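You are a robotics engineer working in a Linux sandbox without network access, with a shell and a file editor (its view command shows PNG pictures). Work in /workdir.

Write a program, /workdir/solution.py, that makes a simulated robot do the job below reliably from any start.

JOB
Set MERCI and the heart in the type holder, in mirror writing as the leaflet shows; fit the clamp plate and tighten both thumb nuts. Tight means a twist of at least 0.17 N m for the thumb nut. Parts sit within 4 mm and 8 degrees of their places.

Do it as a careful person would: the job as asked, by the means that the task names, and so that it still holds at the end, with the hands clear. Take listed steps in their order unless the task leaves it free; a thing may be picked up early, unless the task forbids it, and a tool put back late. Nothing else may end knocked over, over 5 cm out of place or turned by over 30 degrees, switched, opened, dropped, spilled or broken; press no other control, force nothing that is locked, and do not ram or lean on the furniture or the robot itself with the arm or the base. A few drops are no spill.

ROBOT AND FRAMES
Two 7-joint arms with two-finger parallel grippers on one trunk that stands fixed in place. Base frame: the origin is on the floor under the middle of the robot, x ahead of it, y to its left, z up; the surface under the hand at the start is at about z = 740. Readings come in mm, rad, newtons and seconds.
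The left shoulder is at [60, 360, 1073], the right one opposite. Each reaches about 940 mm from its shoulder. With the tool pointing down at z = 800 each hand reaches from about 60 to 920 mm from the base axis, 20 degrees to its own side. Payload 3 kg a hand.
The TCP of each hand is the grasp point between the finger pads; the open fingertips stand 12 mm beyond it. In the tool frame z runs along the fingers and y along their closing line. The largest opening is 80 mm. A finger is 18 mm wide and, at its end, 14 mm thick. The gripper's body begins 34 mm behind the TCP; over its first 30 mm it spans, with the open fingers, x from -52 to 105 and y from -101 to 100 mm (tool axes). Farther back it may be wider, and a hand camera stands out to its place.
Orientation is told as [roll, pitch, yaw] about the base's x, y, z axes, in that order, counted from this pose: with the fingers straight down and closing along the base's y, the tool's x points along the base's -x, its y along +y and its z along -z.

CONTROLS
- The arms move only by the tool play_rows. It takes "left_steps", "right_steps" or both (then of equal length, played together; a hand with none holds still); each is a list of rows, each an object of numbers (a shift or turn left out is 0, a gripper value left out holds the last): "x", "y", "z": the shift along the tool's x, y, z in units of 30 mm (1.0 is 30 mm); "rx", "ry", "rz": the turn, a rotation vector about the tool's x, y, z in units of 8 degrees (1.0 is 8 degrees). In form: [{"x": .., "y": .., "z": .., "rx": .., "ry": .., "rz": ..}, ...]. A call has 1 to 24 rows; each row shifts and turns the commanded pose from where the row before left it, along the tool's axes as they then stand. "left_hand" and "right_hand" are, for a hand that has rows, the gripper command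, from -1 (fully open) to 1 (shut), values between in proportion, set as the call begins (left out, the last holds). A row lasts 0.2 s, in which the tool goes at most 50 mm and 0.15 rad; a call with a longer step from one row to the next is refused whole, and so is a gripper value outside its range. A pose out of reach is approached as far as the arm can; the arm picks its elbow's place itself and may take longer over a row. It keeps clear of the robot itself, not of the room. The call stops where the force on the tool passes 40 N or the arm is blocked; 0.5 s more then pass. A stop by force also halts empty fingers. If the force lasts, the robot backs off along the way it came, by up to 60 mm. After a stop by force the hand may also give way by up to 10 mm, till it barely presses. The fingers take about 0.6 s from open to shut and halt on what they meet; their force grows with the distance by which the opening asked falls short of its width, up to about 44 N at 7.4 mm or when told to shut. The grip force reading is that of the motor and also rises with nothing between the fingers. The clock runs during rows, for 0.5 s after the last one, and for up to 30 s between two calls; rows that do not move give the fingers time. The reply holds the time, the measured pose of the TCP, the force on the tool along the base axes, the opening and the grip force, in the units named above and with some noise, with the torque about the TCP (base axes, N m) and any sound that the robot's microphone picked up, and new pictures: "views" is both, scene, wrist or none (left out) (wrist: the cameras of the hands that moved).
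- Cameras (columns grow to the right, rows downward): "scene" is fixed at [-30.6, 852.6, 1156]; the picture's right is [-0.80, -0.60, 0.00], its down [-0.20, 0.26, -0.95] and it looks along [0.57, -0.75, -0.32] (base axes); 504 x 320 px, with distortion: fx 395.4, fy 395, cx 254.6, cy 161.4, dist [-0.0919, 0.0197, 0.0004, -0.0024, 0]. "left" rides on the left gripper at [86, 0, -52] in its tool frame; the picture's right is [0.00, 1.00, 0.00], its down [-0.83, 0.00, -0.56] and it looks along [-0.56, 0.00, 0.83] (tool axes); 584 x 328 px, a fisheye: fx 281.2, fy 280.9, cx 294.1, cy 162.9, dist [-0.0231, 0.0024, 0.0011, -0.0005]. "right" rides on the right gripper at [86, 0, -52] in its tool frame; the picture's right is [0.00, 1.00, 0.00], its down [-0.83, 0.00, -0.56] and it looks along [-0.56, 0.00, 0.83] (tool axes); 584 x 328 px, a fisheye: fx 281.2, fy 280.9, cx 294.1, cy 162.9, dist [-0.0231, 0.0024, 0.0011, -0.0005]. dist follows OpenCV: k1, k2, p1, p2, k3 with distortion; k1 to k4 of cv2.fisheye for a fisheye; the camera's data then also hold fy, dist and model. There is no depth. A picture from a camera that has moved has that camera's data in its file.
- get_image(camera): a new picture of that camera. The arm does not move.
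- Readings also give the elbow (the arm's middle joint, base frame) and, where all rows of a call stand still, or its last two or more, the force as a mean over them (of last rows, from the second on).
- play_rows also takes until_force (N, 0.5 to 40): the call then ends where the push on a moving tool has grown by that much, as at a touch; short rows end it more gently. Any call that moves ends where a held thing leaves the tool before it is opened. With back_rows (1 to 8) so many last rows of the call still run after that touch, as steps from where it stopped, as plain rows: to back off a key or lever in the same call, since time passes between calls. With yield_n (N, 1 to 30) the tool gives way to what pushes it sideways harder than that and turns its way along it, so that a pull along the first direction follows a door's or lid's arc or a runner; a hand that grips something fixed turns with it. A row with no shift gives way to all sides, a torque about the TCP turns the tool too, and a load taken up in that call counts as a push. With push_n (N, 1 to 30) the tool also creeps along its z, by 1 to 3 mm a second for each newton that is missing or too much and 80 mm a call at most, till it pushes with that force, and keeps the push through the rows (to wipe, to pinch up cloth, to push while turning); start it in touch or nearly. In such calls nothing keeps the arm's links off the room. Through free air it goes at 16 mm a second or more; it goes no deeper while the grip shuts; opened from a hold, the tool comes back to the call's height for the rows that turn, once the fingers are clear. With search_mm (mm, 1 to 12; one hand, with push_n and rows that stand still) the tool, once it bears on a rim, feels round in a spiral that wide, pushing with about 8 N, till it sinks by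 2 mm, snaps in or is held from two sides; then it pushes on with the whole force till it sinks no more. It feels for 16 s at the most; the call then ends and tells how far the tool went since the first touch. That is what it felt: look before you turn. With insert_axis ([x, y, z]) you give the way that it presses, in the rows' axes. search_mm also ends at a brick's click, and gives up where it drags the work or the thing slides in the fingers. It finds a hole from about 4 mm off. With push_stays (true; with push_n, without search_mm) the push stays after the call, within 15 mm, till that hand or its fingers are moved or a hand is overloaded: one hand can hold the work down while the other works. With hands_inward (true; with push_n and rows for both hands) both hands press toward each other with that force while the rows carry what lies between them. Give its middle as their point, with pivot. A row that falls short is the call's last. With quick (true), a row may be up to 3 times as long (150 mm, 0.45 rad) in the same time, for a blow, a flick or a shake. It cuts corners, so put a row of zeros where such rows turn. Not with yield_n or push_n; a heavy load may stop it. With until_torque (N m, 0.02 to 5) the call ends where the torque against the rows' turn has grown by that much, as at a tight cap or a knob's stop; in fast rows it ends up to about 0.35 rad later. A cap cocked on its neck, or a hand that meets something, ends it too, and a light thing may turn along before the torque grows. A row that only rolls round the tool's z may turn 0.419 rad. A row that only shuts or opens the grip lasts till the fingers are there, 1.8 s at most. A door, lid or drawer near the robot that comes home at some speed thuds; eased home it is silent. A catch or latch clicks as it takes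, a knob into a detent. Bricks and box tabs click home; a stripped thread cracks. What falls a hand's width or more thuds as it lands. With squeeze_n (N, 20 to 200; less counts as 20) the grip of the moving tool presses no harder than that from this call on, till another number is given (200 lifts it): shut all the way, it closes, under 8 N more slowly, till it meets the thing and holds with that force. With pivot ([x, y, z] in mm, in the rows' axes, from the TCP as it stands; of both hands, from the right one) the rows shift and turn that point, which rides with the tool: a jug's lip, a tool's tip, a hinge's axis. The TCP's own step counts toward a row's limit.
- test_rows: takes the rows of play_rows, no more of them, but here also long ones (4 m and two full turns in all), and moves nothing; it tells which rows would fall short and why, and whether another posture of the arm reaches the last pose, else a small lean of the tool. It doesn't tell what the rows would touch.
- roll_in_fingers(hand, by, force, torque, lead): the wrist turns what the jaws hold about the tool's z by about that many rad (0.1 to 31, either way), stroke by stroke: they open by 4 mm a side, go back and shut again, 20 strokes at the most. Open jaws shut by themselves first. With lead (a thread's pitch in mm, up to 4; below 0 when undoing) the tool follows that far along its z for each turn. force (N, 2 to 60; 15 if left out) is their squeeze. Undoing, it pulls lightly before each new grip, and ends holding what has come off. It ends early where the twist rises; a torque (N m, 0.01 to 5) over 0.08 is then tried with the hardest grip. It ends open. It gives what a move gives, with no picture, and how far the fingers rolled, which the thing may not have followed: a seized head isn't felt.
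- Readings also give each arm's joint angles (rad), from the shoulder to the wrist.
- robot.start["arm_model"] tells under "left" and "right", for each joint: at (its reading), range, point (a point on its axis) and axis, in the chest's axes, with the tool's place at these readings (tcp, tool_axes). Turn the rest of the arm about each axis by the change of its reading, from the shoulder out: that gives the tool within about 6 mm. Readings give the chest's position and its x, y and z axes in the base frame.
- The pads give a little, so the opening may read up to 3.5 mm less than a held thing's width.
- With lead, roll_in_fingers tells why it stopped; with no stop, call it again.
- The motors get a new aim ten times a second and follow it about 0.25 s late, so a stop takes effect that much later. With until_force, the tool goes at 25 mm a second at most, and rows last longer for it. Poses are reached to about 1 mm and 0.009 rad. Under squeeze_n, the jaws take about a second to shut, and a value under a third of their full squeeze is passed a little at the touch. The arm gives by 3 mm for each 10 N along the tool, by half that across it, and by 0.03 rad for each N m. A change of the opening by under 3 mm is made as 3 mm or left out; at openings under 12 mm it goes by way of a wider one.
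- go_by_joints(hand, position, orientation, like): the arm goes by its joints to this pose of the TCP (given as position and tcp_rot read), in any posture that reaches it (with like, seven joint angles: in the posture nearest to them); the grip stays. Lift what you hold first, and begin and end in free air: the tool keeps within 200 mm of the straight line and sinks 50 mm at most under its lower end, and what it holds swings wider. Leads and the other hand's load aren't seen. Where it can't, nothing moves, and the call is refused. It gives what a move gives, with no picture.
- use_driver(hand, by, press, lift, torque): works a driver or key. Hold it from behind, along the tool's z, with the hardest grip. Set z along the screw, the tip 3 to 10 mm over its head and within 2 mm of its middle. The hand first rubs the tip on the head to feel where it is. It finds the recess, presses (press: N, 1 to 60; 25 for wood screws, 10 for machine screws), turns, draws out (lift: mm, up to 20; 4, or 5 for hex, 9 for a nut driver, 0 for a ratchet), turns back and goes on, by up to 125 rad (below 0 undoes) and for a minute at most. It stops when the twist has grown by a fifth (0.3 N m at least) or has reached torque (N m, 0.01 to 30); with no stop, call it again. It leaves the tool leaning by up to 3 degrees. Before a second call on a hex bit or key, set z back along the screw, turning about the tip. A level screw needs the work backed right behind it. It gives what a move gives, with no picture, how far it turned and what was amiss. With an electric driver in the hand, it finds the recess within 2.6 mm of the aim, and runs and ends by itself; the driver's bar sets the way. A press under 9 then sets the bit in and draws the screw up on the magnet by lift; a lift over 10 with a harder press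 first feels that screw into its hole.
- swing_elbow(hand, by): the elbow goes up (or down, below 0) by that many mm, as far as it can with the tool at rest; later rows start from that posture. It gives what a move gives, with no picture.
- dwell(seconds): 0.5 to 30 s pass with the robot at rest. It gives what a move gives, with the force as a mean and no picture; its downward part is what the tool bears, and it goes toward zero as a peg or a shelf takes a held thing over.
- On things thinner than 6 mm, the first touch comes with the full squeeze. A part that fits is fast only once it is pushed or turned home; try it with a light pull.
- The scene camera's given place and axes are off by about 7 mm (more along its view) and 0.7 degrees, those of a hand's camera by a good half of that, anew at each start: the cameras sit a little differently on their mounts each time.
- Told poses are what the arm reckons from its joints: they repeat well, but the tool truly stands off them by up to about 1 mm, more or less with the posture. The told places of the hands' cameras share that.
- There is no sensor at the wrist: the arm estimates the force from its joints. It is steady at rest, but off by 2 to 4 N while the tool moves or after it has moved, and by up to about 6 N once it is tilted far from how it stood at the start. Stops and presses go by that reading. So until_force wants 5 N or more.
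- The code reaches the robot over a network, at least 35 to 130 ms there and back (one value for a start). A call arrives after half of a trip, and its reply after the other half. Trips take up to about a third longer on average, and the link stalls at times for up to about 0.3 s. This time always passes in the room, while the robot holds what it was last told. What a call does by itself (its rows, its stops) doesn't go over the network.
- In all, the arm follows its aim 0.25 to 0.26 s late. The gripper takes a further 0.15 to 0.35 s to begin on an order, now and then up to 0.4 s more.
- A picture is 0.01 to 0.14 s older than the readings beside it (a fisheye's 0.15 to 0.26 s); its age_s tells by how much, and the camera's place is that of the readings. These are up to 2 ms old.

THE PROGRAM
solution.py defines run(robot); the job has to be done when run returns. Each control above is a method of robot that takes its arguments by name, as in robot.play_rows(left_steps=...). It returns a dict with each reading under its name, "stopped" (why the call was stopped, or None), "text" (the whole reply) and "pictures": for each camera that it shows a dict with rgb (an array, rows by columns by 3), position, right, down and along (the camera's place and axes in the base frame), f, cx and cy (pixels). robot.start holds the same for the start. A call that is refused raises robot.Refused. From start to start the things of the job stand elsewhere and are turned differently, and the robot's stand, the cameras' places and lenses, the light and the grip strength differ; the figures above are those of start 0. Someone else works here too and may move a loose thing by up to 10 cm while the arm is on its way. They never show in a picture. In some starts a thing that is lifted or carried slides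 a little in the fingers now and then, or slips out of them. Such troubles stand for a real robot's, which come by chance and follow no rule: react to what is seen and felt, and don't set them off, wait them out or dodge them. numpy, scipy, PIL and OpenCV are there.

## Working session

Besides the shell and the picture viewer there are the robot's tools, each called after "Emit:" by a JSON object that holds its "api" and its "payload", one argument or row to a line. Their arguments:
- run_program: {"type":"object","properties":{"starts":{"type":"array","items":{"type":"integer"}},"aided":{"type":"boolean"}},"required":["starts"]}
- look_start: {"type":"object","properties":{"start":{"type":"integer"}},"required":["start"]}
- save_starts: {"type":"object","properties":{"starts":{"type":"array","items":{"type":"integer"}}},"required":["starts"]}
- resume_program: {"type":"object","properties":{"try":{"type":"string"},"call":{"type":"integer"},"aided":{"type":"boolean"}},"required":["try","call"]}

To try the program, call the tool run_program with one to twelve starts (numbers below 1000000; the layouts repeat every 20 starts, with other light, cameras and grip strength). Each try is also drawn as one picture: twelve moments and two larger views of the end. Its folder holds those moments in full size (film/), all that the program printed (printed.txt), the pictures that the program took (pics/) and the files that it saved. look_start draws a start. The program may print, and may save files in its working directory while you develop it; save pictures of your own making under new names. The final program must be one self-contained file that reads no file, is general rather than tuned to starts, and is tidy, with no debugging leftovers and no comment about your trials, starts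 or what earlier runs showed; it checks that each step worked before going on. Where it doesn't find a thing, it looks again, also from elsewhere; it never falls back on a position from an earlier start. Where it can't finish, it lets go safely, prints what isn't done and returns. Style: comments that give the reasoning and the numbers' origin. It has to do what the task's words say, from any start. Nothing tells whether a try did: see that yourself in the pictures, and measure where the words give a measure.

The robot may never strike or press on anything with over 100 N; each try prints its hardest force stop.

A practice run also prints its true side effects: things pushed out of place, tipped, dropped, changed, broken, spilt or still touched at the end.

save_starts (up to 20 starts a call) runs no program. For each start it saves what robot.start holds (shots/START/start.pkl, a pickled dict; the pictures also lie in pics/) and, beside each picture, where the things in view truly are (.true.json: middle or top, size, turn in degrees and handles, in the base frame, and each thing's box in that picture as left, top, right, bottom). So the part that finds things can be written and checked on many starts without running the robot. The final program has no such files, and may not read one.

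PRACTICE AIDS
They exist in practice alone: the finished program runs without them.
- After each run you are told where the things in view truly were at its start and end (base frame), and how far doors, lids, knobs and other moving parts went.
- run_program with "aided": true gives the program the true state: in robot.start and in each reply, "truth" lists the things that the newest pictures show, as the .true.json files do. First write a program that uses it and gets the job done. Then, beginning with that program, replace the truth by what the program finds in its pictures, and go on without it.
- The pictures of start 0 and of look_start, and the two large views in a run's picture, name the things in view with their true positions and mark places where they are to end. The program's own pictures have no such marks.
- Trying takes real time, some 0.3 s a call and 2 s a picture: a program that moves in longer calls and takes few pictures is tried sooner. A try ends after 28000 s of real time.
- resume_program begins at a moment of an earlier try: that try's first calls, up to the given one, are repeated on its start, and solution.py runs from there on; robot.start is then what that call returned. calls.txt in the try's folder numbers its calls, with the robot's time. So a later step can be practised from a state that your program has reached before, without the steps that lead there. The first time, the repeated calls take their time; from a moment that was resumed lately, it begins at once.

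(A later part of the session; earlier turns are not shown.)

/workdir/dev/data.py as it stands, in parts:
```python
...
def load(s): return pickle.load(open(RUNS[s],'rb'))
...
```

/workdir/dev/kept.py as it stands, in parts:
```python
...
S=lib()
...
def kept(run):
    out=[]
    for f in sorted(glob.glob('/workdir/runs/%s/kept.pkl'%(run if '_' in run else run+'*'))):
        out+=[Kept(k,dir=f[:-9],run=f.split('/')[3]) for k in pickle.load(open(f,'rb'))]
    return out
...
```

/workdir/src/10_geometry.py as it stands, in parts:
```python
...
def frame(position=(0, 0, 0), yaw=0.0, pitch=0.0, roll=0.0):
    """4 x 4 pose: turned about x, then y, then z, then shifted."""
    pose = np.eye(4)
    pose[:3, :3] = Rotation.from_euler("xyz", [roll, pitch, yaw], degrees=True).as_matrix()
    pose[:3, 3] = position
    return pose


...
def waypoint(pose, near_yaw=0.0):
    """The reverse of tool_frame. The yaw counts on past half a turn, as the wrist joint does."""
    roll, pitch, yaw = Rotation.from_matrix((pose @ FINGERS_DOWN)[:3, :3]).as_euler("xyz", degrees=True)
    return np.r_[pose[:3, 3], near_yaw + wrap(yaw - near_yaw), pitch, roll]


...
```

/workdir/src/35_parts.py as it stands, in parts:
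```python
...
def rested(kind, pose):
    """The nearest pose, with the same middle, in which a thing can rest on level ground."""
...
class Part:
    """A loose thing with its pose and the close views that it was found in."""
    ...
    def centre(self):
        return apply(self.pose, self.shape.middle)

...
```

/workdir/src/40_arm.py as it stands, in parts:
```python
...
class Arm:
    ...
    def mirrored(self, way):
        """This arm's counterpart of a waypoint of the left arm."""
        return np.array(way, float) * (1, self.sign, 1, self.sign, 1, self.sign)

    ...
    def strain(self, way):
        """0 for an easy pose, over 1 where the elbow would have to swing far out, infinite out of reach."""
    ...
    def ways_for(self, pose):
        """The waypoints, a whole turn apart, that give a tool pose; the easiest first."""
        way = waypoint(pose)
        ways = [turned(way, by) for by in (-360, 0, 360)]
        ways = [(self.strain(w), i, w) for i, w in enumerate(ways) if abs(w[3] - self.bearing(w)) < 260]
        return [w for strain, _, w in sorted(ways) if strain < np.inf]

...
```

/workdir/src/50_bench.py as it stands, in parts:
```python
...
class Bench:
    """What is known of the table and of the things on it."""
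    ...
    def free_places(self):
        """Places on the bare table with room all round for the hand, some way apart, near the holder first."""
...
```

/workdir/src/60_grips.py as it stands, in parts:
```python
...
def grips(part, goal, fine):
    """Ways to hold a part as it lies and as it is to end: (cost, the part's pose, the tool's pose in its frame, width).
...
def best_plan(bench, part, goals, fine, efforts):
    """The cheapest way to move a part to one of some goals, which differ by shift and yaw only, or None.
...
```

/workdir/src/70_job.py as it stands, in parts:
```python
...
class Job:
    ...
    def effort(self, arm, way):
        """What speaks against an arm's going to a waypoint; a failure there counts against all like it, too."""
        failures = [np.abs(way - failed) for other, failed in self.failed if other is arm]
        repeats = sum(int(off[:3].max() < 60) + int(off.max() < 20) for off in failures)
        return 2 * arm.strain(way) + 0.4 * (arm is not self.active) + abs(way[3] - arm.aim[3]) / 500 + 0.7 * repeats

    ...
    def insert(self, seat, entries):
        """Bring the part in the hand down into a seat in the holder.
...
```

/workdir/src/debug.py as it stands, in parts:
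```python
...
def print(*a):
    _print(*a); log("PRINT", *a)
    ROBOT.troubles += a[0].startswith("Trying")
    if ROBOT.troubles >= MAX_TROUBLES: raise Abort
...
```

View /workdir/pics/m1.png

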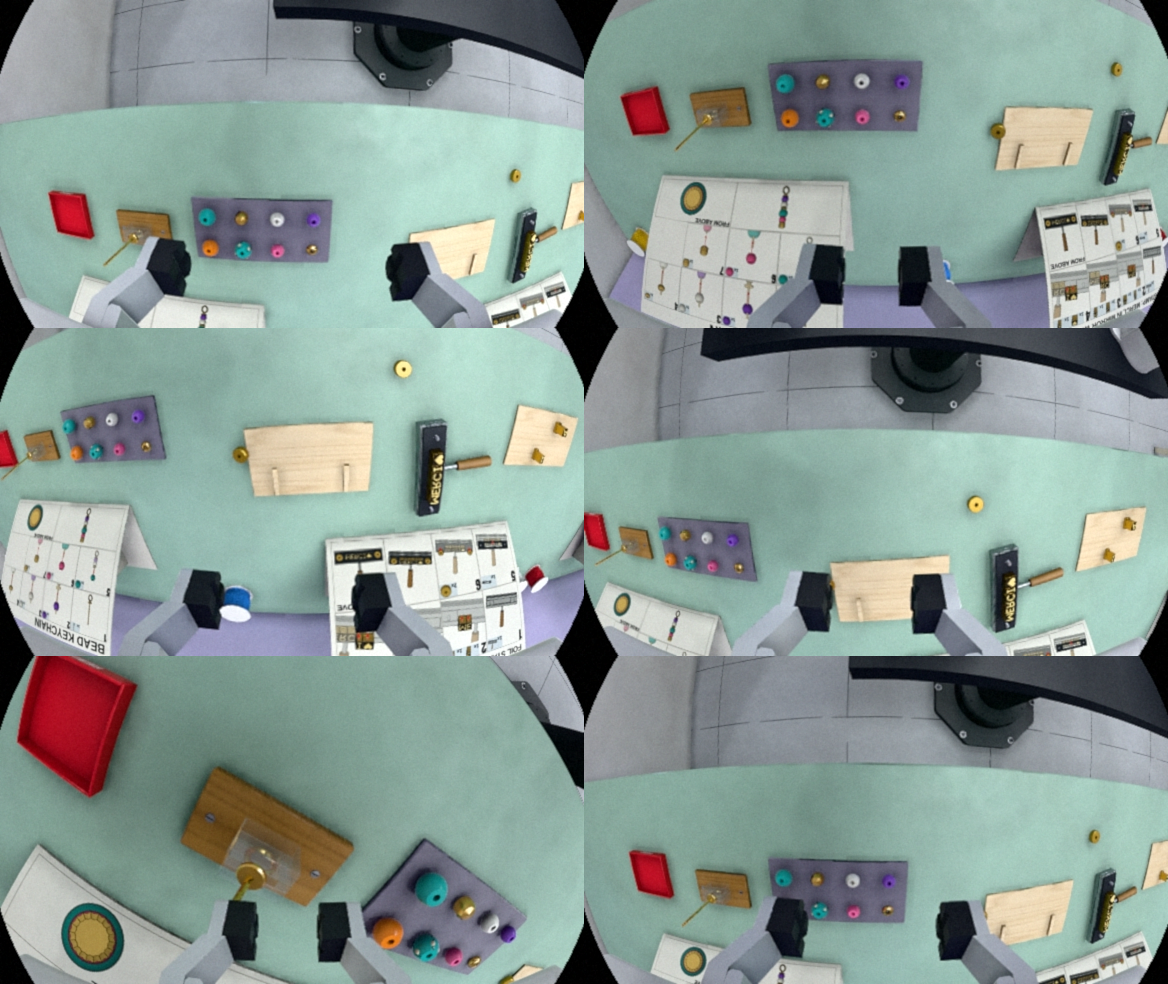

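```bash
cd /workdir/runs && dmesg 2>/dev/null | tail -3; grep -v "test:" 021_start7/log.txt | cut -c1-150 | head -12; grep "test:" 021_start7/log.txt | awk 'NR%6==1' | cut -c1-250 | head -8; python3 - <<'E'
import sys; sys.path.insert(0,'/workdir/dev')
from kept import *
K=kept('021_start7')
for k in K[1:]: print(k['n'],k['tag'],[ (v['n'],v['side'][0],list(S.waypoint(v['tool']).round().astype(int).tolist())) for v in k['views']])
E
echo; grep -v "test:" 021_start17/log.txt | cut -c1-150 | grep -v "hold\|press\|grip\|in place" | tail -32
```

```text
  31    49 find holder 0.90 [266.4 -76.2 740.0] -85.70
  31    49 in place M 0.00 0.35 [-1.0 -5.2 -0.0 0.0 0.0 -0.8]
  35    64 plate 0.87 [372.6 -303.7 753.5] 1.05
  42    82 examine [277.0 130.0 750.0] E True 0.82 0.88 [276.2 131.7 759.8] -138.30 0.00
  46    88 examine [484.0 -116.0 750.0] R True 0.85 0.86 [481.5 -114.1 753.8] 82.52 0.00
  50    94 examine [466.0 55.0 750.0] C True 0.84 0.82 [464.9 56.1 753.8] 105.75 0.00
  66   126 examine [286.0 -344.0 750.0] nut True 0.79 0.98 [286.7 -347.8 750.4] -1.96 27.69
  76   149 examine [364.0 190.0 750.0] L True 0.78 0.80 [365.4 189.4 759.8] -100.69 0.00
  80   156 examine [493.0 121.0 750.0] M True 0.85 0.84 [491.8 124.1 753.8] -63.27 0.00
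 120   163 PRINT Trying to set the stamp M: the left arm has no free way.
 128   169 PRINT Trying to set the stamp M: the left arm has no free way.
 135   172 PRINT Trying to set the stamp M: the left arm has no free way.
  61   119    test: right right hand would fall short: row 3, 4 (row 3: joint 4 at its end (1 is at the shoulder); short by 8.0 mm and 0.349 rad; another posture of the arm reaches the last pose)
  83   156    test: left_ left hand would fall short: row 2, 3 (row 2: the arm would meet the other arm; short by 61.0 mm and 0.401 rad; no clear posture reaches the last pose from here; it does with the tool turned by [0.157, -0.192, 0.087] rad abou
  89   156    test: left_ left hand would fall short: row 2, 3 (row 2: the arm would meet the other arm; short by 45.0 mm and 0.489 rad; no clear posture reaches the last pose from here; it does with the tool turned by [0.052, -0.244, 0.087] rad abou
  97   163    test: left_ left hand would fall short: row 2, 3, 4, 5, 6 (row 2: the arm would meet the other arm; short by 0.0 mm and 0.489 rad; another posture of the arm reaches the last pose)
 103   163    test: left_ left hand would fall short: row 1, 2, 3 (row 1: the arm would meet the other arm; short by 7.0 mm and 0.768 rad; another posture of the arm reaches the last pose)
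 109   163    test: left_ left hand would fall short: row 1, 2, 3, 4 (row 1: the arm would meet the other arm; short by 5.0 mm and 0.681 rad; another posture of the arm reaches the last pose)
 115   163    test: left_ left hand would fall short: row 1, 2, 3, 4, 5 (row 1: the arm would meet the other arm; short by 242.0 mm and 0.873 rad; another posture of the arm reaches the last pose)
 123   169    test: left_ left hand would fall short: row 1, 2, 3, 4 (row 1: the arm would meet the other arm; short by 256.0 mm and 1.03 rad; another posture of the arm reaches the last pose)
31 holder [(28, 'r', [303, -80, 850, 0, 30, 0]), (31, 'r', [304, -81, 851, 180, -15, 0])]
31 place [(28, 'r', [303, -80, 850, 0, 30, 0]), (31, 'r', [304, -81, 851, 180, -15, 0])]
35 plate [(33, 'r', [374, -269, 867, 90, 30, 0]), (35, 'r', [406, -324, 847, 150, -15, 0])]
42 examine [(39, 'l', [308, 152, 810, 30, 30, 0]), (42, 'l', [279, 125, 810, 150, -15, 0])]
46 examine [(44, 'l', [445, -120, 810, -180, 30, 0]), (46, 'l', [487, -120, 810, 180, -15, 0])]
50 examine [(48, 'l', [434, 33, 810, -150, 30, 0]), (50, 'l', [471, 54, 810, -150, -15, 0])]
66 examine [(54, 'r', [326, -344, 811, 0, 30, 0]), (57, 'r', [358, -344, 871, 180, -15, 0]), (60, 'r', [325, -348, 837, 0, 30, 0]), (66, 'r', [289, -350, 812, 120, -15, 0])]
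76 examine [(70, 'l', [396, 212, 810, 30, 30, 0]), (72, 'l', [370, 191, 810, -120, -15, 0]), (74, 'l', [351, 155, 806, -120, 30, 0]), (76, 'l', [371, 188, 821, 180, -15, 0])]
80 examine [(78, 'l', [461, 99, 809, -150, 30, 0]), (80, 'l', [497, 120, 809, -150, -15, 0])]

  94   195 PRINT Trying to set the stamp M: not all stamps and nuts were found.
 130   260 examine [253.0 -14.0 750.0] M True 0.75 0.91 [251.7 -13.2 753.8] -99.55 0.00
 130   260 STEP set the stamp M
 130   260 plan M True right [251.8 -12.3 770.5 80.4 -0.0 0.0] [401.6 37.2 782.5 97.0 -0.0 -0.0] [-1.0 0.0 30.5]
 133   266 last look M True 0.83 0.85 [-0.5 0.3 0.0 0.0 0.0 0.0]
 149   295 STEP set the stamp E
 149   295 plan E True left [539.9 412.6 764.5 74.2 0.0 0.0] [400.2 53.7 776.5 -82.9 -0.0 0.0] [-4.5 0.0 24.5]
 154   306 last look E True 0.87 0.84 [0.3 -1.0 0.0 -0.0 0.0 2.5]
 170   338 STEP set the stamp R
 170   338 plan R True left [432.6 199.7 765.5 -7.5 10.0 -0.0] [397.3 68.5 777.5 -82.7 10.0 0.0] [-4.5 0.0 25.5]
 172   343 last look R True 0.86 0.95 [-0.4 0.4 0.0 -0.0 0.0 -2.5]
 188   372 STEP set the stamp C
 188   372 plan C True left [247.9 135.2 766.0 -37.3 20.0 -0.0] [396.3 81.8 778.0 -82.5 20.0 0.0] [-4.5 0.0 26.0]
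 190   376 last look C True 0.84 0.94 [-0.3 -0.3 0.0 -0.0 0.0 -3.3]
 206   405 STEP set the stamp I
 206   405 plan I True left [543.8 348.9 764.5 -169.5 -0.0 -0.0] [394.8 95.1 776.5 -82.5 -0.0 0.0] [-5.0 0.0 24.5]
 208   409 last look I True 0.85 0.64 [-0.6 0.9 0.0 0.0 0.0 0.0]
 224   440 STEP set the stamp heart
 224   440 plan heart True right [260.9 299.8 770.5 110.6 -0.0 -0.0] [394.1 102.0 782.5 97.5 0.0 -0.0] [0.0 0.0 30.5]
 232   453 last look heart True 0.81 0.84 [0.5 0.3 0.0 -0.0 0.0 3.3]
 246   478 STEP fit the clamp plate
 246   478 plan plate True right [425.2 -170.9 769.7 125.6 -0.4 3.5] [398.6 67.6 773.5 97.2 0.0 -0.0] [0.0 0.0 14.0]
 249   484 last look plate False 0.56 0.00 [-0.5 -0.1 -0.0 0.0 0.0 -0.0]
 249   484 PRINT Trying to fit the clamp plate: the plate is not where it was.
 284   551 plate 0.96 [424.8 -171.8 752.4] 0.48
 284   551 STEP fit the clamp plate
 284   551 PRINT Trying to fit the clamp plate: no hand can take the plate.
 315   601 STEP fit the clamp plate
 315   601 PRINT Trying to fit the clamp plate: no hand can take the plate.
 346   654 STEP fit the clamp plate
 346   654 PRINT Trying to fit the clamp plate: no hand can take the plate.
 346   654 real time 830.28 in calls 538.78
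```

```bash
cd /workdir && cat > solution.py <<'E'
import numpy as np
def run(robot):
    s=robot.start
    for k in s:
        if k.startswith(('left_','right_')) and ('joint' in k or 'elbow' in k or 'position' in k or 'rot' in k): print(k,s[k])
    for h in ('left','right'): print(np.round(s['arm_model'][h]['range'],2).tolist())
    for z in (-1,-3,-7):
        print(robot.test_rows(left_steps=[dict(z=z)])['text'][:400])
E
sed -n 36,82p runs/021_start7/calls.txt | awk '{printf "%s:%s:%s ", $1,$2,substr($4,1,4)}'
```

```text
36:64.3:test 37:69.5:play 38:69.7:test 39:73.3:play 40:73.8:test 41:79.2:play 42:81.6:play 43:82.8:test 44:85.2:play 45:85.7:test 46:87.9:play 47:89.1:test 48:91.5:play 49:92.0:test 50:94.2:play 51:95.5:test 52:100.7:play 53:100.9:test 54:104.0:play 55:104.4:test 56:110.1:play 57:111.2:play 58:112.3:test 59:117.7:play 60:118.8:play 61:119.2:test 62:119.3:test 63:119.4:test 64:119.6:test 65:119.7:test 66:126.4:play 67:128.1:test 68:132.6:play 69:132.8:test 70:136.2:play 71:136.6:test 72:141.7:play 73:142.9:test 74:145.2:play 75:145.6:test 76:148.6:play 77:150.7:test 78:153.1:play 79:153.5:test 80:155.8:play 81:157.0:test 82:157.1:test 
```

Emit:
{"api": "resume_program", "payload": {
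  "try": "021_start7",
  "call": 80,
  "aided": true
}}

```text
start 7: the program ran to its end; ended at 156 s after 3 calls; force stops 0; side effects: none; picture: runs/022_start7/film.png
truly, at the start (base frame, mm): type holder middle [316.0, -73.0, 757.0], turned -86.0 degrees; heart stamp middle [517.0, 184.0, 754.0], turned 6.0 degrees; letter i stamp middle [440.0, 305.0, 745.0], turned 141.0 degrees; letter c stamp middle [465.0, 55.0, 754.0], turned 103.0 degrees; letter r stamp middle [481.0, -115.0, 754.0], turned 81.0 degrees; letter e stamp middle [276.0, 131.0, 760.0], turned -140.0 degrees; letter m stamp middle [492.0, 123.0, 754.0], turned -63.0 degrees; clamp plate middle [372.0, -304.0, 756.0], turned -69.0 degrees; thumb nut middle [525.0, -258.0, 746.0], turned -52.0 degrees; thumb nut middle [286.0, -347.0, 750.0], turned 100.0 degrees; clamp rest middle [344.0, -315.0, 747.0], turned -69.0 degrees; letter l stamp middle [365.0, 189.0, 760.0], turned -101.0 degrees; type board middle [340.0, 221.0, 743.0], turned -101.0 degrees; letter a stamp middle [314.0, 252.0, 760.0], turned -101.0 degrees; leaflet middle [686.0, -111.0, 873.0], turned -94.0 degrees; spacer bead middle [432.0, -579.0, 750.0], turned -90.0 degrees
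truly, at the end (base frame, mm): type holder middle [316.0, -73.0, 757.0], turned -86.0 degrees; heart stamp middle [517.0, 184.0, 754.0], turned 6.0 degrees; letter i stamp middle [440.0, 305.0, 745.0], turned 141.0 degrees; letter c stamp middle [465.0, 55.0, 754.0], turned 103.0 degrees; letter r stamp middle [481.0, -115.0, 754.0], turned 81.0 degrees; letter e stamp middle [276.0, 131.0, 760.0], turned -140.0 degrees; letter m stamp middle [492.0, 123.0, 754.0], turned -63.0 degrees; clamp plate middle [372.0, -304.0, 756.0], turned -69.0 degrees; thumb nut middle [525.0, -258.0, 746.0], turned -52.0 degrees; thumb nut middle [286.0, -347.0, 750.0], turned 100.0 degrees; letter l stamp middle [365.0, 189.0, 760.0], turned -101.0 degrees; type board middle [340.0, 221.0, 743.0], turned -101.0 degrees; letter a stamp middle [314.0, 252.0, 760.0], turned -101.0 degrees; leaflet middle [686.0, -111.0, 873.0], turned -94.0 degrees; end knob middle [378.0, -687.0, 755.0], turned -90.0 degrees; small bead middle [378.0, -633.0, 754.0], turned -90.0 degrees
left_position [497.3, 120.1, 809.0]
left_tcp_rot [-0.002, -0.261, -2.616]
left_joint angles [-0.428, 0.6, 0.829, 2.272, -0.389, 0.653, -1.937]
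left_elbow [290.2, 397.9, 1302.1]
right_position [339.9, -670.2, 1059.7]
right_tcp_rot [-0.004, 0.0, -0.348]
right_joint angles [-2.375, -1.382, 1.112, 2.391, 1.101, 1.728, -1.36]
right_elbow [330.0, -203.0, 1168.1]
[[-2.86, 2.86], [-1.73, 1.73], [-2.86, 2.86], [0.1, 3.04], [-2.86, 2.86], [-0.58, 3.12], [-3.65, 2.08]]
[[-2.86, 2.86], [-1.73, 1.73], [-2.86, 2.86], [0.1, 3.04], [-2.86, 2.86], [-0.58, 3.12], [-3.65, 2.08]]
every row is in reach
every row is in reach
every row is in reach
```

```bash
cd /workdir/runs && grep  "examine\|plate 0" 021_start17/log.txt | cut -c1-150; cd ..; python3 dev/kept.py 021_start17 plate,last:plate
```

```text
  34    58 plate 0.90 [424.9 -171.7 753.6] 3.47
  38    64 examine [304.0 31.0 750.0] L False 0.00 0.18 [302.6 38.0 685.3] -87.81 0.00
  42    71 examine [436.0 193.0 750.0] R True 0.82 0.84 [437.1 199.1 753.8] -7.48 0.00
  55   104 examine [247.0 55.0 750.0] nut True 0.90 0.93 [243.9 58.7 745.5] -1.96 0.00
  59   116 examine [253.0 133.0 750.0] C True 0.76 0.86 [251.5 132.4 753.8] -37.32 0.00
  63   125 examine [436.0 307.0 750.0] L True 0.83 0.81 [435.7 309.4 759.8] -89.78 0.00
  70   143 examine [322.0 -170.0 750.0] nut True 0.89 0.87 [319.3 -165.5 751.5] -12.39 0.00
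  78   162 examine [265.0 295.0 750.0] heart True 0.79 0.91 [260.9 299.8 753.8] -69.45 0.00
  86   182 examine [376.0 358.0 750.0] A True 0.79 0.83 [373.1 361.5 759.8] -89.27 0.00
  90   189 examine [541.0 346.0 750.0] I True 0.71 0.79 [538.9 348.0 753.8] 10.48 0.00
  94   195 examine [541.0 415.0 750.0] E True 0.75 0.78 [541.2 416.9 753.8] 74.18 0.00
 130   260 examine [253.0 -14.0 750.0] M True 0.75 0.91 [251.7 -13.2 753.8] -99.55 0.00
 280   534 in place plate 0.18 0.00 [-0.5 -1.4 0.0 -0.0 0.0 0.3]
 284   551 plate 0.96 [424.8 -171.8 752.4] 0.48
 315   601 in place plate 0.29 0.00 [1.6 -1.4 -0.0 0.0 -0.0 0.2]
 346   654 in place plate 0.19 0.00 [-0.5 -1.4 0.0 -0.0 -0.0 0.3]
```

View /workdir/pics/m1.png

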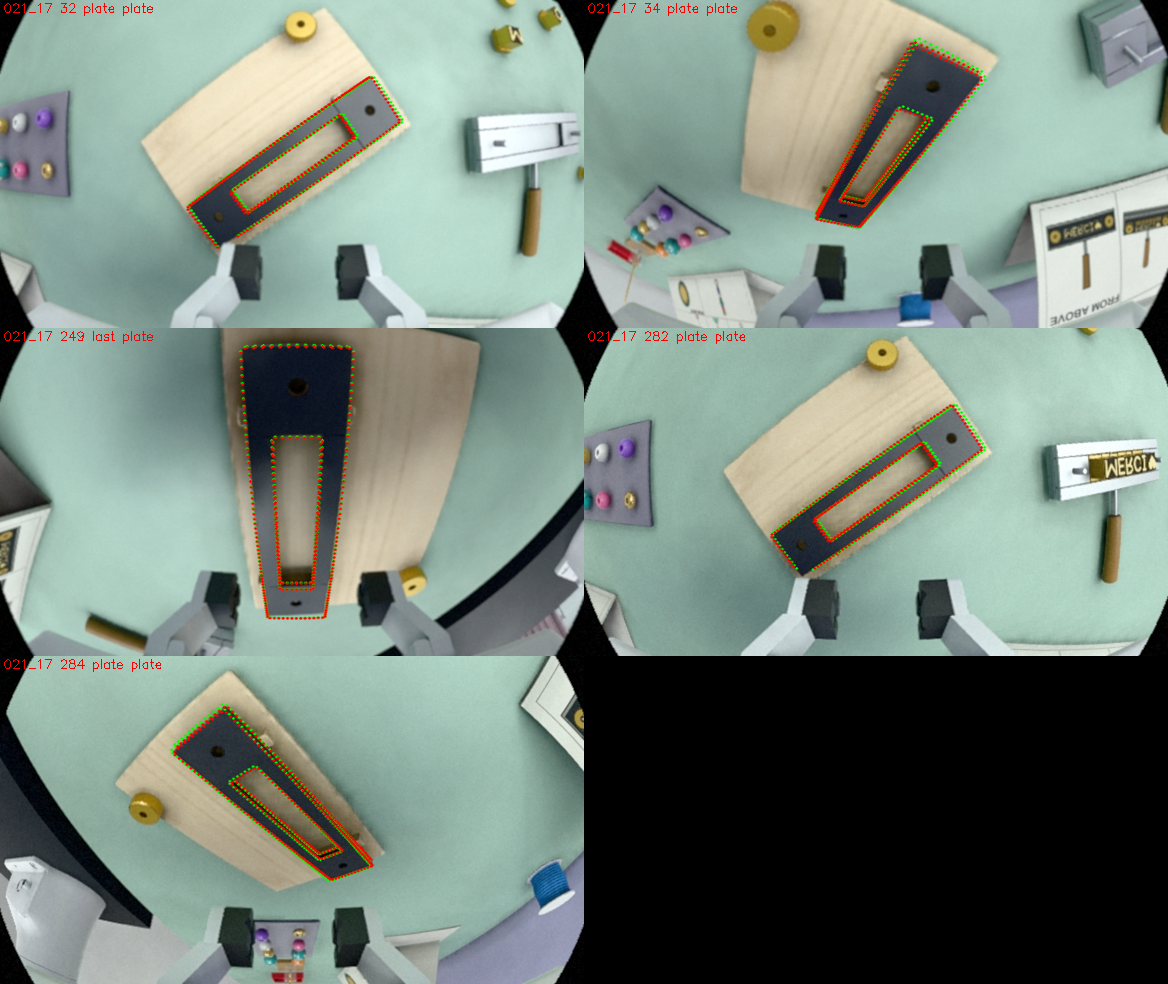

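```bash
cd /workdir/runs && grep -v "test:\|in place\|holder\|stopped" 021_start13/log.txt | cut -c1-170 | awk '$1>=150' | head -90
```

```text
 150   291 last look C True 0.82 0.85 [-0.2 -0.1 0.0 0.0 0.0 1.6]
 153   298 grip 15.20 15.50 [-0.4 0.6 0.8 -0.3 0.0 0.2]
 155   301 hold C 0.85 [-0.0 0.3 0.0 -0.0 -0.0 0.0] 15.20
 193   372 examine [328.0 25.0 750.0] C True 0.85 0.83 [326.7 24.0 753.8] -29.16 0.00
 197   383 examine [517.0 -254.0 750.0] nut False 0.00 0.48 [506.9 -233.5 752.0] -11.80 90.00
 201   390 examine [505.0 -335.0 750.0] heart False 0.00 0.00 [498.5 -321.1 724.9] 168.96 98.05
 201   390 STEP set the stamp C
 201   390 plan C True right [324.1 25.5 768.5 150.8 0.0 0.0] [414.3 11.2 780.5 94.1 -0.0 0.0] [-3.0 0.0 28.5]
 204   396 last look C True 0.84 0.59 [1.1 -0.3 -0.0 -0.0 0.0 -3.3]
 207   402 grip 17.50 18.00 [-0.2 -0.2 -0.0 0.3 -0.1 -0.0]
 209   405 hold C 0.88 [-1.6 -0.0 0.0 0.0 -0.0 -0.0] 17.50
 211   408 hold C 0.73 [0.1 -0.1 0.1 0.0 -0.0 -0.0] 17.50
 214   414 press C 29.00 -0.52 [0.2 -0.2 9.0] [-0.2 1.3 0.3]
 216   418 press C 7.50 0.08 [-0.2 0.1 0.1] [-0.8 0.4 1.1]
 220   425 STEP set the stamp I
 220   425 plan I True right [322.2 -52.0 764.5 149.2 0.0 -0.0] [414.7 25.0 776.5 94.2 -0.0 0.0] [-5.0 0.0 24.5]
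 222   429 last look I True 0.82 0.53 [-0.2 0.3 0.0 -0.0 -0.0 -3.3]
 225   434 grip 17.50 18.00 [-0.3 -0.3 -0.1 0.3 0.1 0.2]
 227   437 hold I 0.91 [-1.1 -0.1 0.0 0.0 -0.0 -0.0] 17.50
 270   510 examine [361.0 -50.0 750.0] I True 0.85 0.63 [360.7 -49.3 745.5] 89.13 90.00
 276   525 examine [502.0 -335.0 750.0] L False 0.11 0.51 [511.8 -347.2 734.2] 150.26 40.35
 276   525 STEP set the stamp I
 276   525 plan I False left [366.1 -54.9 753.5 -45.5 -2.0 -0.0] [496.9 63.3 753.5 -60.0 -2.0 0.0] [-8.0 0.0 21.5]
 281   539 last look I True 0.92 0.00 [0.0 0.2 1.1 0.8 0.0 -0.0]
 284   545 grip 17.50 18.00 [-0.2 0.0 0.3 -0.1 -0.2 -0.1]
 286   548 hold I 0.73 [0.3 -0.0 0.0 0.0 0.0 -0.0] 17.50
 288   551 hold I 0.70 [1.4 0.1 0.1 -0.0 -0.0 0.0] 17.50
 302   579 examine [493.0 70.0 745.5] I True 0.87 0.80 [494.2 68.7 745.5] -85.10 90.00
 302   579 plan I False right [498.1 62.5 753.5 121.6 -2.0 0.0] [329.2 25.0 753.5 180.0 -2.0 0.0] [-8.0 0.0 21.0]
 305   587 last look I True 0.88 0.75 [-0.0 -0.5 -0.3 0.0 0.0 0.0]
 308   594 grip 17.50 18.00 [-0.9 0.5 -0.5 0.2 0.2 -0.0]
 310   596 hold I 0.61 [0.9 -0.0 0.0 -0.0 0.0 0.0] 17.50
 312   600 hold I 0.66 [-0.5 -0.0 0.0 0.0 -0.0 -0.0] 17.50
 327   628 examine [322.0 25.0 745.5] I True 0.86 0.78 [321.2 25.1 745.5] 180.00 90.00
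 327   628 plan I False right [328.4 25.1 753.5 180.0 -2.0 0.0] [500.2 70.0 753.5 180.0 -2.0 0.0] [-8.0 0.0 21.0]
 329   635 last look I True 0.88 0.69 [-0.0 -1.4 -0.4 -2.5 -0.0 0.0]
 332   641 grip 17.50 18.00 [-0.2 0.2 -0.2 0.2 -0.1 0.1]
 334   644 hold I 0.71 [0.2 0.0 0.0 -0.0 0.0 0.0] 17.50
 336   647 hold I 0.83 [-0.1 0.0 0.0 0.0 0.0 -0.0] 17.50
 348   667 examine [493.0 70.0 745.5] I True 0.86 0.82 [492.8 69.5 745.5] 29.01 90.00
 348   667 plan I False right [500.1 69.8 753.5 182.4 -2.0 -0.0] [329.2 25.0 753.5 180.0 -2.0 0.0] [-8.0 0.0 21.0]
 350   674 last look I True 0.88 0.87 [0.0 0.2 0.0 0.0 0.0 0.0]
 353   680 grip 17.50 18.00 [0.4 0.3 -0.1 -0.2 0.1 0.1]
 355   683 hold I 0.78 [0.6 0.0 0.0 -0.0 0.0 0.0] 17.50
 357   686 hold I 0.66 [-0.2 0.0 0.0 0.0 -0.0 -0.0] 17.50
 372   715 examine [322.0 25.0 745.5] L True 0.84 0.60 [324.1 24.8 745.0] 21.95 90.00
 372   715 plan L False right [330.3 24.8 753.5 180.6 -2.0 0.0] [499.2 70.0 753.5 180.0 -2.0 0.0] [8.5 0.0 20.0]
 374   722 last look L True 0.89 0.59 [-0.0 -0.0 -0.6 -0.8 -0.0 0.0]
 377   728 grip 17.50 18.00 [0.2 0.2 -0.0 0.3 -0.0 0.1]
 379   731 hold L 0.93 [-2.1 0.0 -0.0 0.0 -0.0 -0.0] 17.50
 381   734 hold L 0.80 [0.1 0.0 -0.0 -0.0 0.0 0.0] 17.50
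 393   754 examine [493.0 70.0 745.0] I True 0.86 0.82 [493.9 70.3 745.5] 6.51 90.00
 393   754 PRINT Trying to set the stamp I: the I could not be brought into a good grip.
 424   803 STEP set the stamp I
 424   803 plan I False left [500.6 70.5 754.0 1.3 6.0 0.0] [328.8 -2.0 754.0 0.0 6.0 0.0] [-8.5 0.0 20.5]
 427   811 last look I True 0.92 0.00 [0.0 1.2 -0.2 2.5 -0.0 -0.0]
 430   818 grip 17.50 18.00 [0.3 -0.8 -0.4 0.2 0.1 -0.0]
 432   821 hold I 0.72 [0.2 0.1 0.0 -0.0 0.0 0.0] 17.50
 434   824 hold I 0.73 [0.0 -0.1 0.0 -0.0 0.0 -0.0] 17.50
 447   850 examine [322.0 -2.0 745.5] I True 0.87 0.80 [320.8 -2.2 745.5] -121.98 90.00
 447   850 plan I False left [327.6 -2.0 754.0 -178.3 -6.0 -0.0] [505.8 -101.0 754.0 -180.0 -6.0 0.0] [-8.5 0.0 20.5]
 449   857 last look I True 0.85 0.72 [0.0 1.0 0.0 1.6 -0.0 -0.0]
 452   863 grip 17.50 18.00 [0.1 0.1 -0.6 -0.1 -0.1 -0.2]
 454   866 hold I 0.93 [0.0 0.0 0.0 -0.0 0.0 0.0] 17.50
 456   870 hold I 0.79 [0.1 0.0 0.0 -0.0 0.0 0.0] 17.50
 468   889 examine [499.0 -101.0 745.5] I True 0.88 0.83 [499.0 -100.9 745.5] 166.99 90.00
 468   889 plan I False left [505.8 -100.7 754.0 -178.9 -6.0 0.0] [328.8 -2.0 754.0 -180.0 -6.0 0.0] [-8.5 0.0 20.5]
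 470   896 last look I True 0.87 0.78 [0.0 -0.6 -0.0 -0.8 -0.0 0.0]
 473   903 grip 17.50 18.00 [-1.1 0.7 -0.1 -0.1 0.2 -0.0]
 475   906 hold I 0.67 [0.3 -0.0 0.0 0.0 0.0 -0.0] 17.50
 477   909 hold I 0.86 [-0.7 -0.0 0.0 0.0 -0.0 -0.0] 17.50
 489   934 examine [322.0 -2.0 745.5] I True 0.85 0.69 [320.8 -2.2 745.5] 20.00 90.00
 489   934 plan I False left [327.5 -2.1 754.0 -178.9 -6.0 -0.0] [505.8 -101.0 754.0 -180.0 -6.0 0.0] [-8.5 0.0 20.5]
 491   940 last look I True 0.88 0.60 [0.0 0.2 0.8 0.0 0.0 0.0]
 494   947 grip 17.50 18.00 [-0.3 -0.2 -0.9 0.0 0.1 -0.1]
 496   950 hold I 0.79 [0.2 0.0 0.0 -0.0 0.0 0.0] 17.50
 498   953 hold I 0.76 [0.1 0.0 0.0 -0.0 0.0 0.0] 17.50
 510   973 examine [499.0 -101.0 745.5] I True 0.89 0.82 [499.3 -101.3 745.5] 90.63 90.00
 510   973 plan I False left [506.0 -101.3 754.0 -179.6 -6.0 -0.0] [328.8 -2.0 754.0 -180.0 -6.0 0.0] [-8.5 0.0 20.5]
 512   980 last look I True 0.89 0.79 [0.0 0.0 -0.4 0.0 0.0 0.0]
 515   987 grip 17.50 18.00 [-0.2 -0.0 -0.3 0.0 -0.1 -0.2]
 517   990 hold I 0.76 [0.0 0.0 0.0 -0.0 0.0 0.0] 17.50
 519   993 hold I 0.81 [-0.3 0.0 0.0 -0.0 0.0 0.0] 17.50
 531  1019 examine [322.0 -2.0 745.5] I True 0.84 0.76 [321.4 -2.7 745.5] -43.37 90.00
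 531  1019 PRINT Trying to set the stamp I: the I could not be brought into a good grip.
 567  1082 examine [517.0 -254.0 750.0] nut False 0.40 0.38 [506.7 -237.7 752.0] -19.46 90.00
 571  1089 examine [502.0 -332.0 750.0] heart False 0.00 0.61 [498.6 -320.2 723.3] -10.93 29.11
 571  1089 STEP set the stamp I
 571  1089 plan I False left [328.2 -2.5 754.0 1.6 6.0 -0.0] [505.8 -104.0 754.0 0.0 6.0 0.0] [-8.5 0.0 20.5]
 576  1103 last look I True 0.90 0.00 [0.0 0.3 1.0 3.3 0.0 -0.0]
```

```bash
cd /workdir/dev && grep -v "in place\|holder\|stopped" ../runs/021_start0/log.txt | cut -c1-150 | grep -A12 "plan [IC] False" | head -60; cat > t29.py <<'E'
from kept import *
import time
np.set_printoptions(suppress=True,precision=1,linewidth=200)
for kind in ('I','E','R','M'):
  for name,rest in(('side',S.frame(pitch=90)),('front',S.frame(roll=98)),('face',S.frame(roll=180))):
    pose=S.rested(kind,S.frame((400,0,750))@rest); p=S.Part(kind,pose); p.pose=S.frame((0,0,740-p.bottom))@pose
    for gname,g in [('up',S.frame())]+[('%s%d'%(a,b),S.frame(**{a:b})) for b in(10,-10,90,-90) for a in('pitch','roll')]:
        g=S.frame((0,0,740-S.Part(kind,g).bottom))@g
        G=sorted(S.grips(p,g,False),key=lambda e:e[0])
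        if G and (name=='face' or '90' not in gname): print(kind,name,gname,len(G),[(round(float(c),1),S.waypoint(q@gr)[[2,4]].round().tolist(),S.waypoint(g@gr)[[2,4]].round().tolist()) for c,q,gr,w in G[:2]])
E
python3 t29.py
```

```text
 307   604 plan C False right [364.6 361.4 756.3 31.3 -30.0 0.0] [499.2 -50.4 767.4 60.0 50.0 0.0] [8.5 0.0 25.0]
 314   625 last look C True 0.75 0.88 [0.0 -0.2 0.1 0.0 0.0 0.0]
 317   632 grip 17.30 18.00 [-0.2 -0.9 -1.4 -0.2 0.2 -0.0]
 319   634 hold C 0.74 [1.5 -0.0 0.0 0.0 0.0 -0.0] 17.30
 321   640 hold C 0.73 [-0.3 -0.0 0.0 0.0 0.0 -0.0] 17.30
 329   652 examine [496.0 -56.0 754.9] C True 0.83 0.82 [498.3 -53.3 753.8] 60.02 0.00
 329   652 plan C True right [496.8 -55.9 768.5 60.0 0.0 0.0] [442.1 98.5 780.5 174.9 -0.0 0.0] [-3.0 0.0 28.5]
 331   657 last look C True 0.87 0.66 [0.1 -0.2 0.0 -0.0 0.0 0.0]
 334   662 grip 17.30 18.00 [-0.3 0.3 -0.4 -0.1 -0.0 0.2]
 336   665 hold C 0.82 [-0.7 -0.1 0.1 0.0 -0.0 -0.0] 17.30
 338   670 hold C 0.81 [0.2 -0.1 0.1 0.0 -0.0 -0.0] 17.30
 341   676 press C 29.00 0.37 [0.6 -0.5 9.9] [0.6 -0.5 -1.0]
 343   680 press C 7.50 -0.13 [-0.0 -0.3 -0.1] [-0.6 -2.5 0.5]
--
 347   687 plan I False right [518.9 153.8 754.0 129.0 6.0 0.0] [336.6 2.5 754.0 120.0 6.0 0.0] [-8.5 0.0 19.0]
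 349   692 last look I True 0.89 0.34 [-0.0 0.6 -0.2 0.8 0.0 0.0]
 352   699 grip 17.00 18.00 [0.0 0.7 -0.3 0.2 -0.2 -0.0]
 397   779 examine [514.0 151.0 750.0] I False 0.78 0.59 [517.4 152.8 745.5] -120.75 90.00
 405   796 examine [433.0 631.0 750.0] heart False 0.71 0.13 [437.3 625.3 747.6] -59.88 98.05
 412   808    test: left_ left hand would fall short: row 1, 2 (row 1: joint 1, 7 at its end (1 is at the shoulder); short by 2.0 mm and 0.105 rad; an
 413   808    test: left_ left hand would fall short: row 2, 3 (row 2: joint 1, 7 at its end (1 is at the shoulder); short by 1.0 mm and 0.122 rad; an
 414   808    test: left_ left hand would fall short: row 2, 3, 4 (row 2: joint 1, 7 at its end (1 is at the shoulder); short by 1.0 mm and 0.122 rad;
 415   808    test: left_ left hand would fall short: row 3 (row 3: joint 1, 7 at its end (1 is at the shoulder); short by 56.0 mm and 0.017 rad; anot
 416   808    test: left_ left hand would fall short: row 4 (row 4: joint 1, 7 at its end (1 is at the shoulder); short by 67.0 mm and 0.017 rad; anot
 417   808    test: left_ left hand would fall short: row 2, 3 (row 2: joint 1, 7 at its end (1 is at the shoulder); short by 18.0 mm and 0.14 rad; an
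 418   808    test: left_ left hand would fall short: row 2, 3 (row 2: joint 1, 7 at its end (1 is at the shoulder); short by 3.0 mm and 0.157 rad; an
 419   808    test: left_ left hand would fall short: row 2, 3 (row 2: joint 1, 7 at its end (1 is at the shoulder); short by 3.0 mm and 0.157 rad; an
I side up 2 [(4.6, [757.0, 50.0], [772.0, -40.0]), (4.6, [757.0, 50.0], [772.0, -40.0])]
I side pitch10 5 [(2.9, [756.0, -30.0], [767.0, 50.0]), (3.0, [756.0, 46.0], [764.0, -34.0])]
I side pitch-10 5 [(2.9, [756.0, -30.0], [767.0, 50.0]), (3.0, [756.0, 46.0], [764.0, -34.0])]
I front roll10 4 [(1.9, [757.0, 50.0], [770.0, -38.0]), (3.1, [763.0, 50.0], [769.0, -38.0])]
I front roll-10 4 [(1.9, [757.0, 50.0], [770.0, -38.0]), (3.1, [763.0, 50.0], [769.0, -38.0])]
E side up 1 [(4.4, [757.0, 50.0], [772.0, -40.0])]
E side pitch10 5 [(2.5, [756.0, -30.0], [766.0, 50.0]), (2.7, [756.0, 46.0], [766.0, -34.0])]
E side roll10 1 [(4.5, [757.0, 50.0], [774.0, -39.0])]
E side roll-10 1 [(4.5, [757.0, 50.0], [774.0, -39.0])]
E front roll10 4 [(1.9, [757.0, 50.0], [770.0, -38.0]), (3.1, [763.0, 50.0], [769.0, -38.0])]
R side up 1 [(4.1, [757.0, 50.0], [772.0, -40.0])]
R side pitch10 6 [(1.9, [756.0, -30.0], [766.0, 50.0]), (2.3, [756.0, 46.0], [767.0, -34.0])]
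R side roll10 1 [(4.1, [757.0, 50.0], [774.0, -39.0])]
R side roll-10 1 [(4.1, [757.0, 50.0], [774.0, -39.0])]
R front roll10 4 [(1.9, [757.0, 50.0], [770.0, -38.0]), (3.1, [763.0, 50.0], [769.0, -38.0])]
M side up 2 [(3.0, [757.0, 50.0], [772.0, -40.0]), (4.3, [763.0, 50.0], [772.0, -40.0])]
M side pitch10 11 [(1.7, [756.0, 42.0], [771.0, -38.0]), (1.7, [756.0, 46.0], [770.0, -34.0])]
M side roll10 2 [(3.2, [757.0, 50.0], [774.0, -39.0]), (4.4, [763.0, 50.0], [774.0, -39.0])]
M side roll-10 2 [(3.2, [757.0, 50.0], [774.0, -39.0]), (4.4, [763.0, 50.0], [774.0, -39.0])]
M front roll10 4 [(1.9, [757.0, 50.0], [770.0, -38.0]), (3.1, [763.0, 50.0], [769.0, -38.0])]
```

```bash
cd /workdir/dev && cat > mock.py <<'E'
from kept import *
import time
np.set_printoptions(suppress=True,precision=1,linewidth=200)
class FakeRobot:
    def __init__(s,n): s.start=pickle.load(open('/workdir/shots/%d/start.pkl'%n,'rb'))
def job_of(run,which=0):
    K=kept(run); J=S.Job(FakeRobot(int(run.split('start')[1])%20))
    V=[k for k in K if k['tag']=='survey'][which]['V']; J.bench=S.Bench(V); J.bench.holder=[k for k in K if k['tag']=='holder'][0]['ref']
    for a in J.arms: a.aim=a.mirrored(S.PARKED)
    return J,K
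def lying(kind,rest,place,yaw):
    pose=S.rested(kind,S.frame((0,0,750),yaw)@rest); p=S.Part(kind,pose); p.pose=S.frame((place[0]-p.centre[0],place[1]-p.centre[1],740-p.bottom))@pose; return p
E
cat > t30.py <<'E'
from mock import *
J,K=job_of('021_start13',2); B=J.bench
places=B.free_places(); print(np.array(places)[:,:2].tolist())
eff={a:(lambda w,a=a:J.effort(a,w)) for a in J.arms}
for place in [(494,69),(322,25)]:
  for yaw in range(0,360,30):
    p=lying('I',S.frame(pitch=90),place,yaw); B.loose=[p]; out=[]
    for rest in [S.frame(),S.frame(pitch=10),S.frame(pitch=-10)]:
        rest=S.frame((0,0,-S.Part('I',rest).bottom))@rest
        goals=[S.frame(q,y)@rest for q in places for y in range(0,360,30)]
        pl=S.best_plan(B,p,goals,False,eff)
        out.append(pl and (pl.arm.side[0],pl.pick[3:5].round().tolist(),pl.place[[0,1,3,4]].round().tolist()))
    G=list(S.grips(p,S.frame((0,0,741))@S.frame(pitch=10),False))
    print(place,'face toward',yaw,out,[[round(min([a.strain(w) for w in a.ways_for(q@g)]+[99]),1) for a in J.arms] for c,q,g,w in G[:3]])
E
python3 t30.py | sed 's/np.float64//g; s/\.0\b//g' | cut -c1-230
```

```text
[[340, -140], [322, 25], [325, 118], [325, 190], [493, 70], [331, -323], [499, -104], [325, 262], [592, 295], [664, 298]]
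(494, 69) face toward 0 [None, None, None] [[0, 0], [0, (0.1)], [0, (0.2)]]
(494, 69) face toward 30 [None, None, None] [[0, (0.5)], [0, (0.6)], [0, 99]]
(494, 69) face toward 60 [None, ('l', [-120, -30], [496, -109, -120, 50]), ('l', [-120, -30], [496, -109, -120, 50])] [[0, (0.5)], [0, (0.6)], [0, 99]]
(494, 69) face toward 90 [('l', [90, 50], [499, 80, -120, -40]), ('l', [-90, -30], [328, 113, -60, 50]), ('l', [-90, -30], [331, 118, 0, 50])] [[99, 0], [0, (0)], [99, (0.2)]]
(494, 69) face toward 120 [None, ('r', [120, 42], [343, -145, 120, -38]), ('r', [120, 42], [343, -145, 120, -38])] [[99, 0], [99, 0], [99, 0]]
(494, 69) face toward 150 [None, ('r', [150, 42], [343, -145, 120, -38]), ('r', [150, 42], [346, -140, 180, -38])] [[99, 0], [99, 0], [99, 0]]
(494, 69) face toward 180 [None, ('r', [0, -30], [346, -140, 0, 50]), ('r', [0, -30], [346, -140, 0, 50])] [[99, (3.3)], [99, 99], [99, 99]]
(494, 69) face toward 210 [None, None, None] [[0, 99], [0, 99], [0, 99]]
(494, 69) face toward 240 [None, None, None] [[0, 99], [0, 99], [0, 99]]
(494, 69) face toward 270 [None, ('r', [90, -30], [343, -135, 60, 50]), ('r', [90, -30], [343, -135, 60, 50])] [[0, (2.1)], [0, 99], [0, 99]]
(494, 69) face toward 300 [None, ('r', [120, -30], [343, -135, 60, 50]), ('r', [120, -30], [343, -135, 60, 50])] [[0, 0], [0, 0], [0, 0]]
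(494, 69) face toward 330 [None, None, None] [[0, 0], [0, 0], [0, 0]]
(322, 25) face toward 0 [None, None, None] [[0, 0], [0, 0], [0, 0]]
(322, 25) face toward 30 [None, None, None] [[0, 0], [0, (0)], [0, (0)]]
(322, 25) face toward 60 [None, ('l', [-120, -30], [496, -109, -120, 50]), ('l', [-120, -30], [496, -109, -120, 50])] [[0, (0.1)], [0, (0.1)], [0, (0.1)]]
(322, 25) face toward 90 [None, ('r', [90, 38], [342, -144, 120, -42]), ('r', [90, 38], [342, -144, 120, -42])] [[99, (0.2)], [99, (0.1)], [99, (0.1)]]
(322, 25) face toward 120 [('r', [120, 50], [346, -150, 120, -40]), ('r', [120, 46], [343, -146, 120, -34]), ('r', [120, 46], [343, -146, 120, -34])] [[99, (0.2)], [99, (0.2)], [99, (0.1)]]
(322, 25) face toward 150 [('r', [150, 50], [352, -140, 180, -40]), ('r', [150, 46], [346, -143, 150, -34]), ('r', [150, 46], [346, -143, 150, -34])] [[99, (0.3)], [99, (0.2)], [99, (0.1)]]
(322, 25) face toward 180 [None, ('r', [0, -30], [346, -140, 0, 50]), ('r', [0, -30], [346, -140, 0, 50])] [[99, 99], [99, 99], [99, 99]]
(322, 25) face toward 210 [('l', [-150, 50], [336, 118, -180, -40]), ('l', [-150, 46], [331, 121, -150, -34]), ('l', [-150, 46], [331, 121, -150, -34])] [[0, 99], [0, 99], [0, 99]]
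(322, 25) face toward 240 [('l', [-120, 50], [499, 80, -120, -40]), ('l', [-120, 46], [325, 31, -120, -34]), ('l', [-120, 46], [325, 31, -120, -34])] [[0, 99], [0, 99], [0, 99]]
(322, 25) face toward 270 [None, ('l', [-90, 42], [325, 30, -120, -38]), ('l', [-90, 42], [325, 30, -120, -38])] [[0, 99], [0, 99], [0, 99]]
(322, 25) face toward 300 [None, ('l', [-60, 42], [325, 30, -120, -38]), ('l', [-60, 42], [325, 30, -120, -38])] [[0, 0], [0, 99], [0, 99]]
(322, 25) face toward 330 [None, None, None] [[0, 0], [0, 0], [0, 0]]
```

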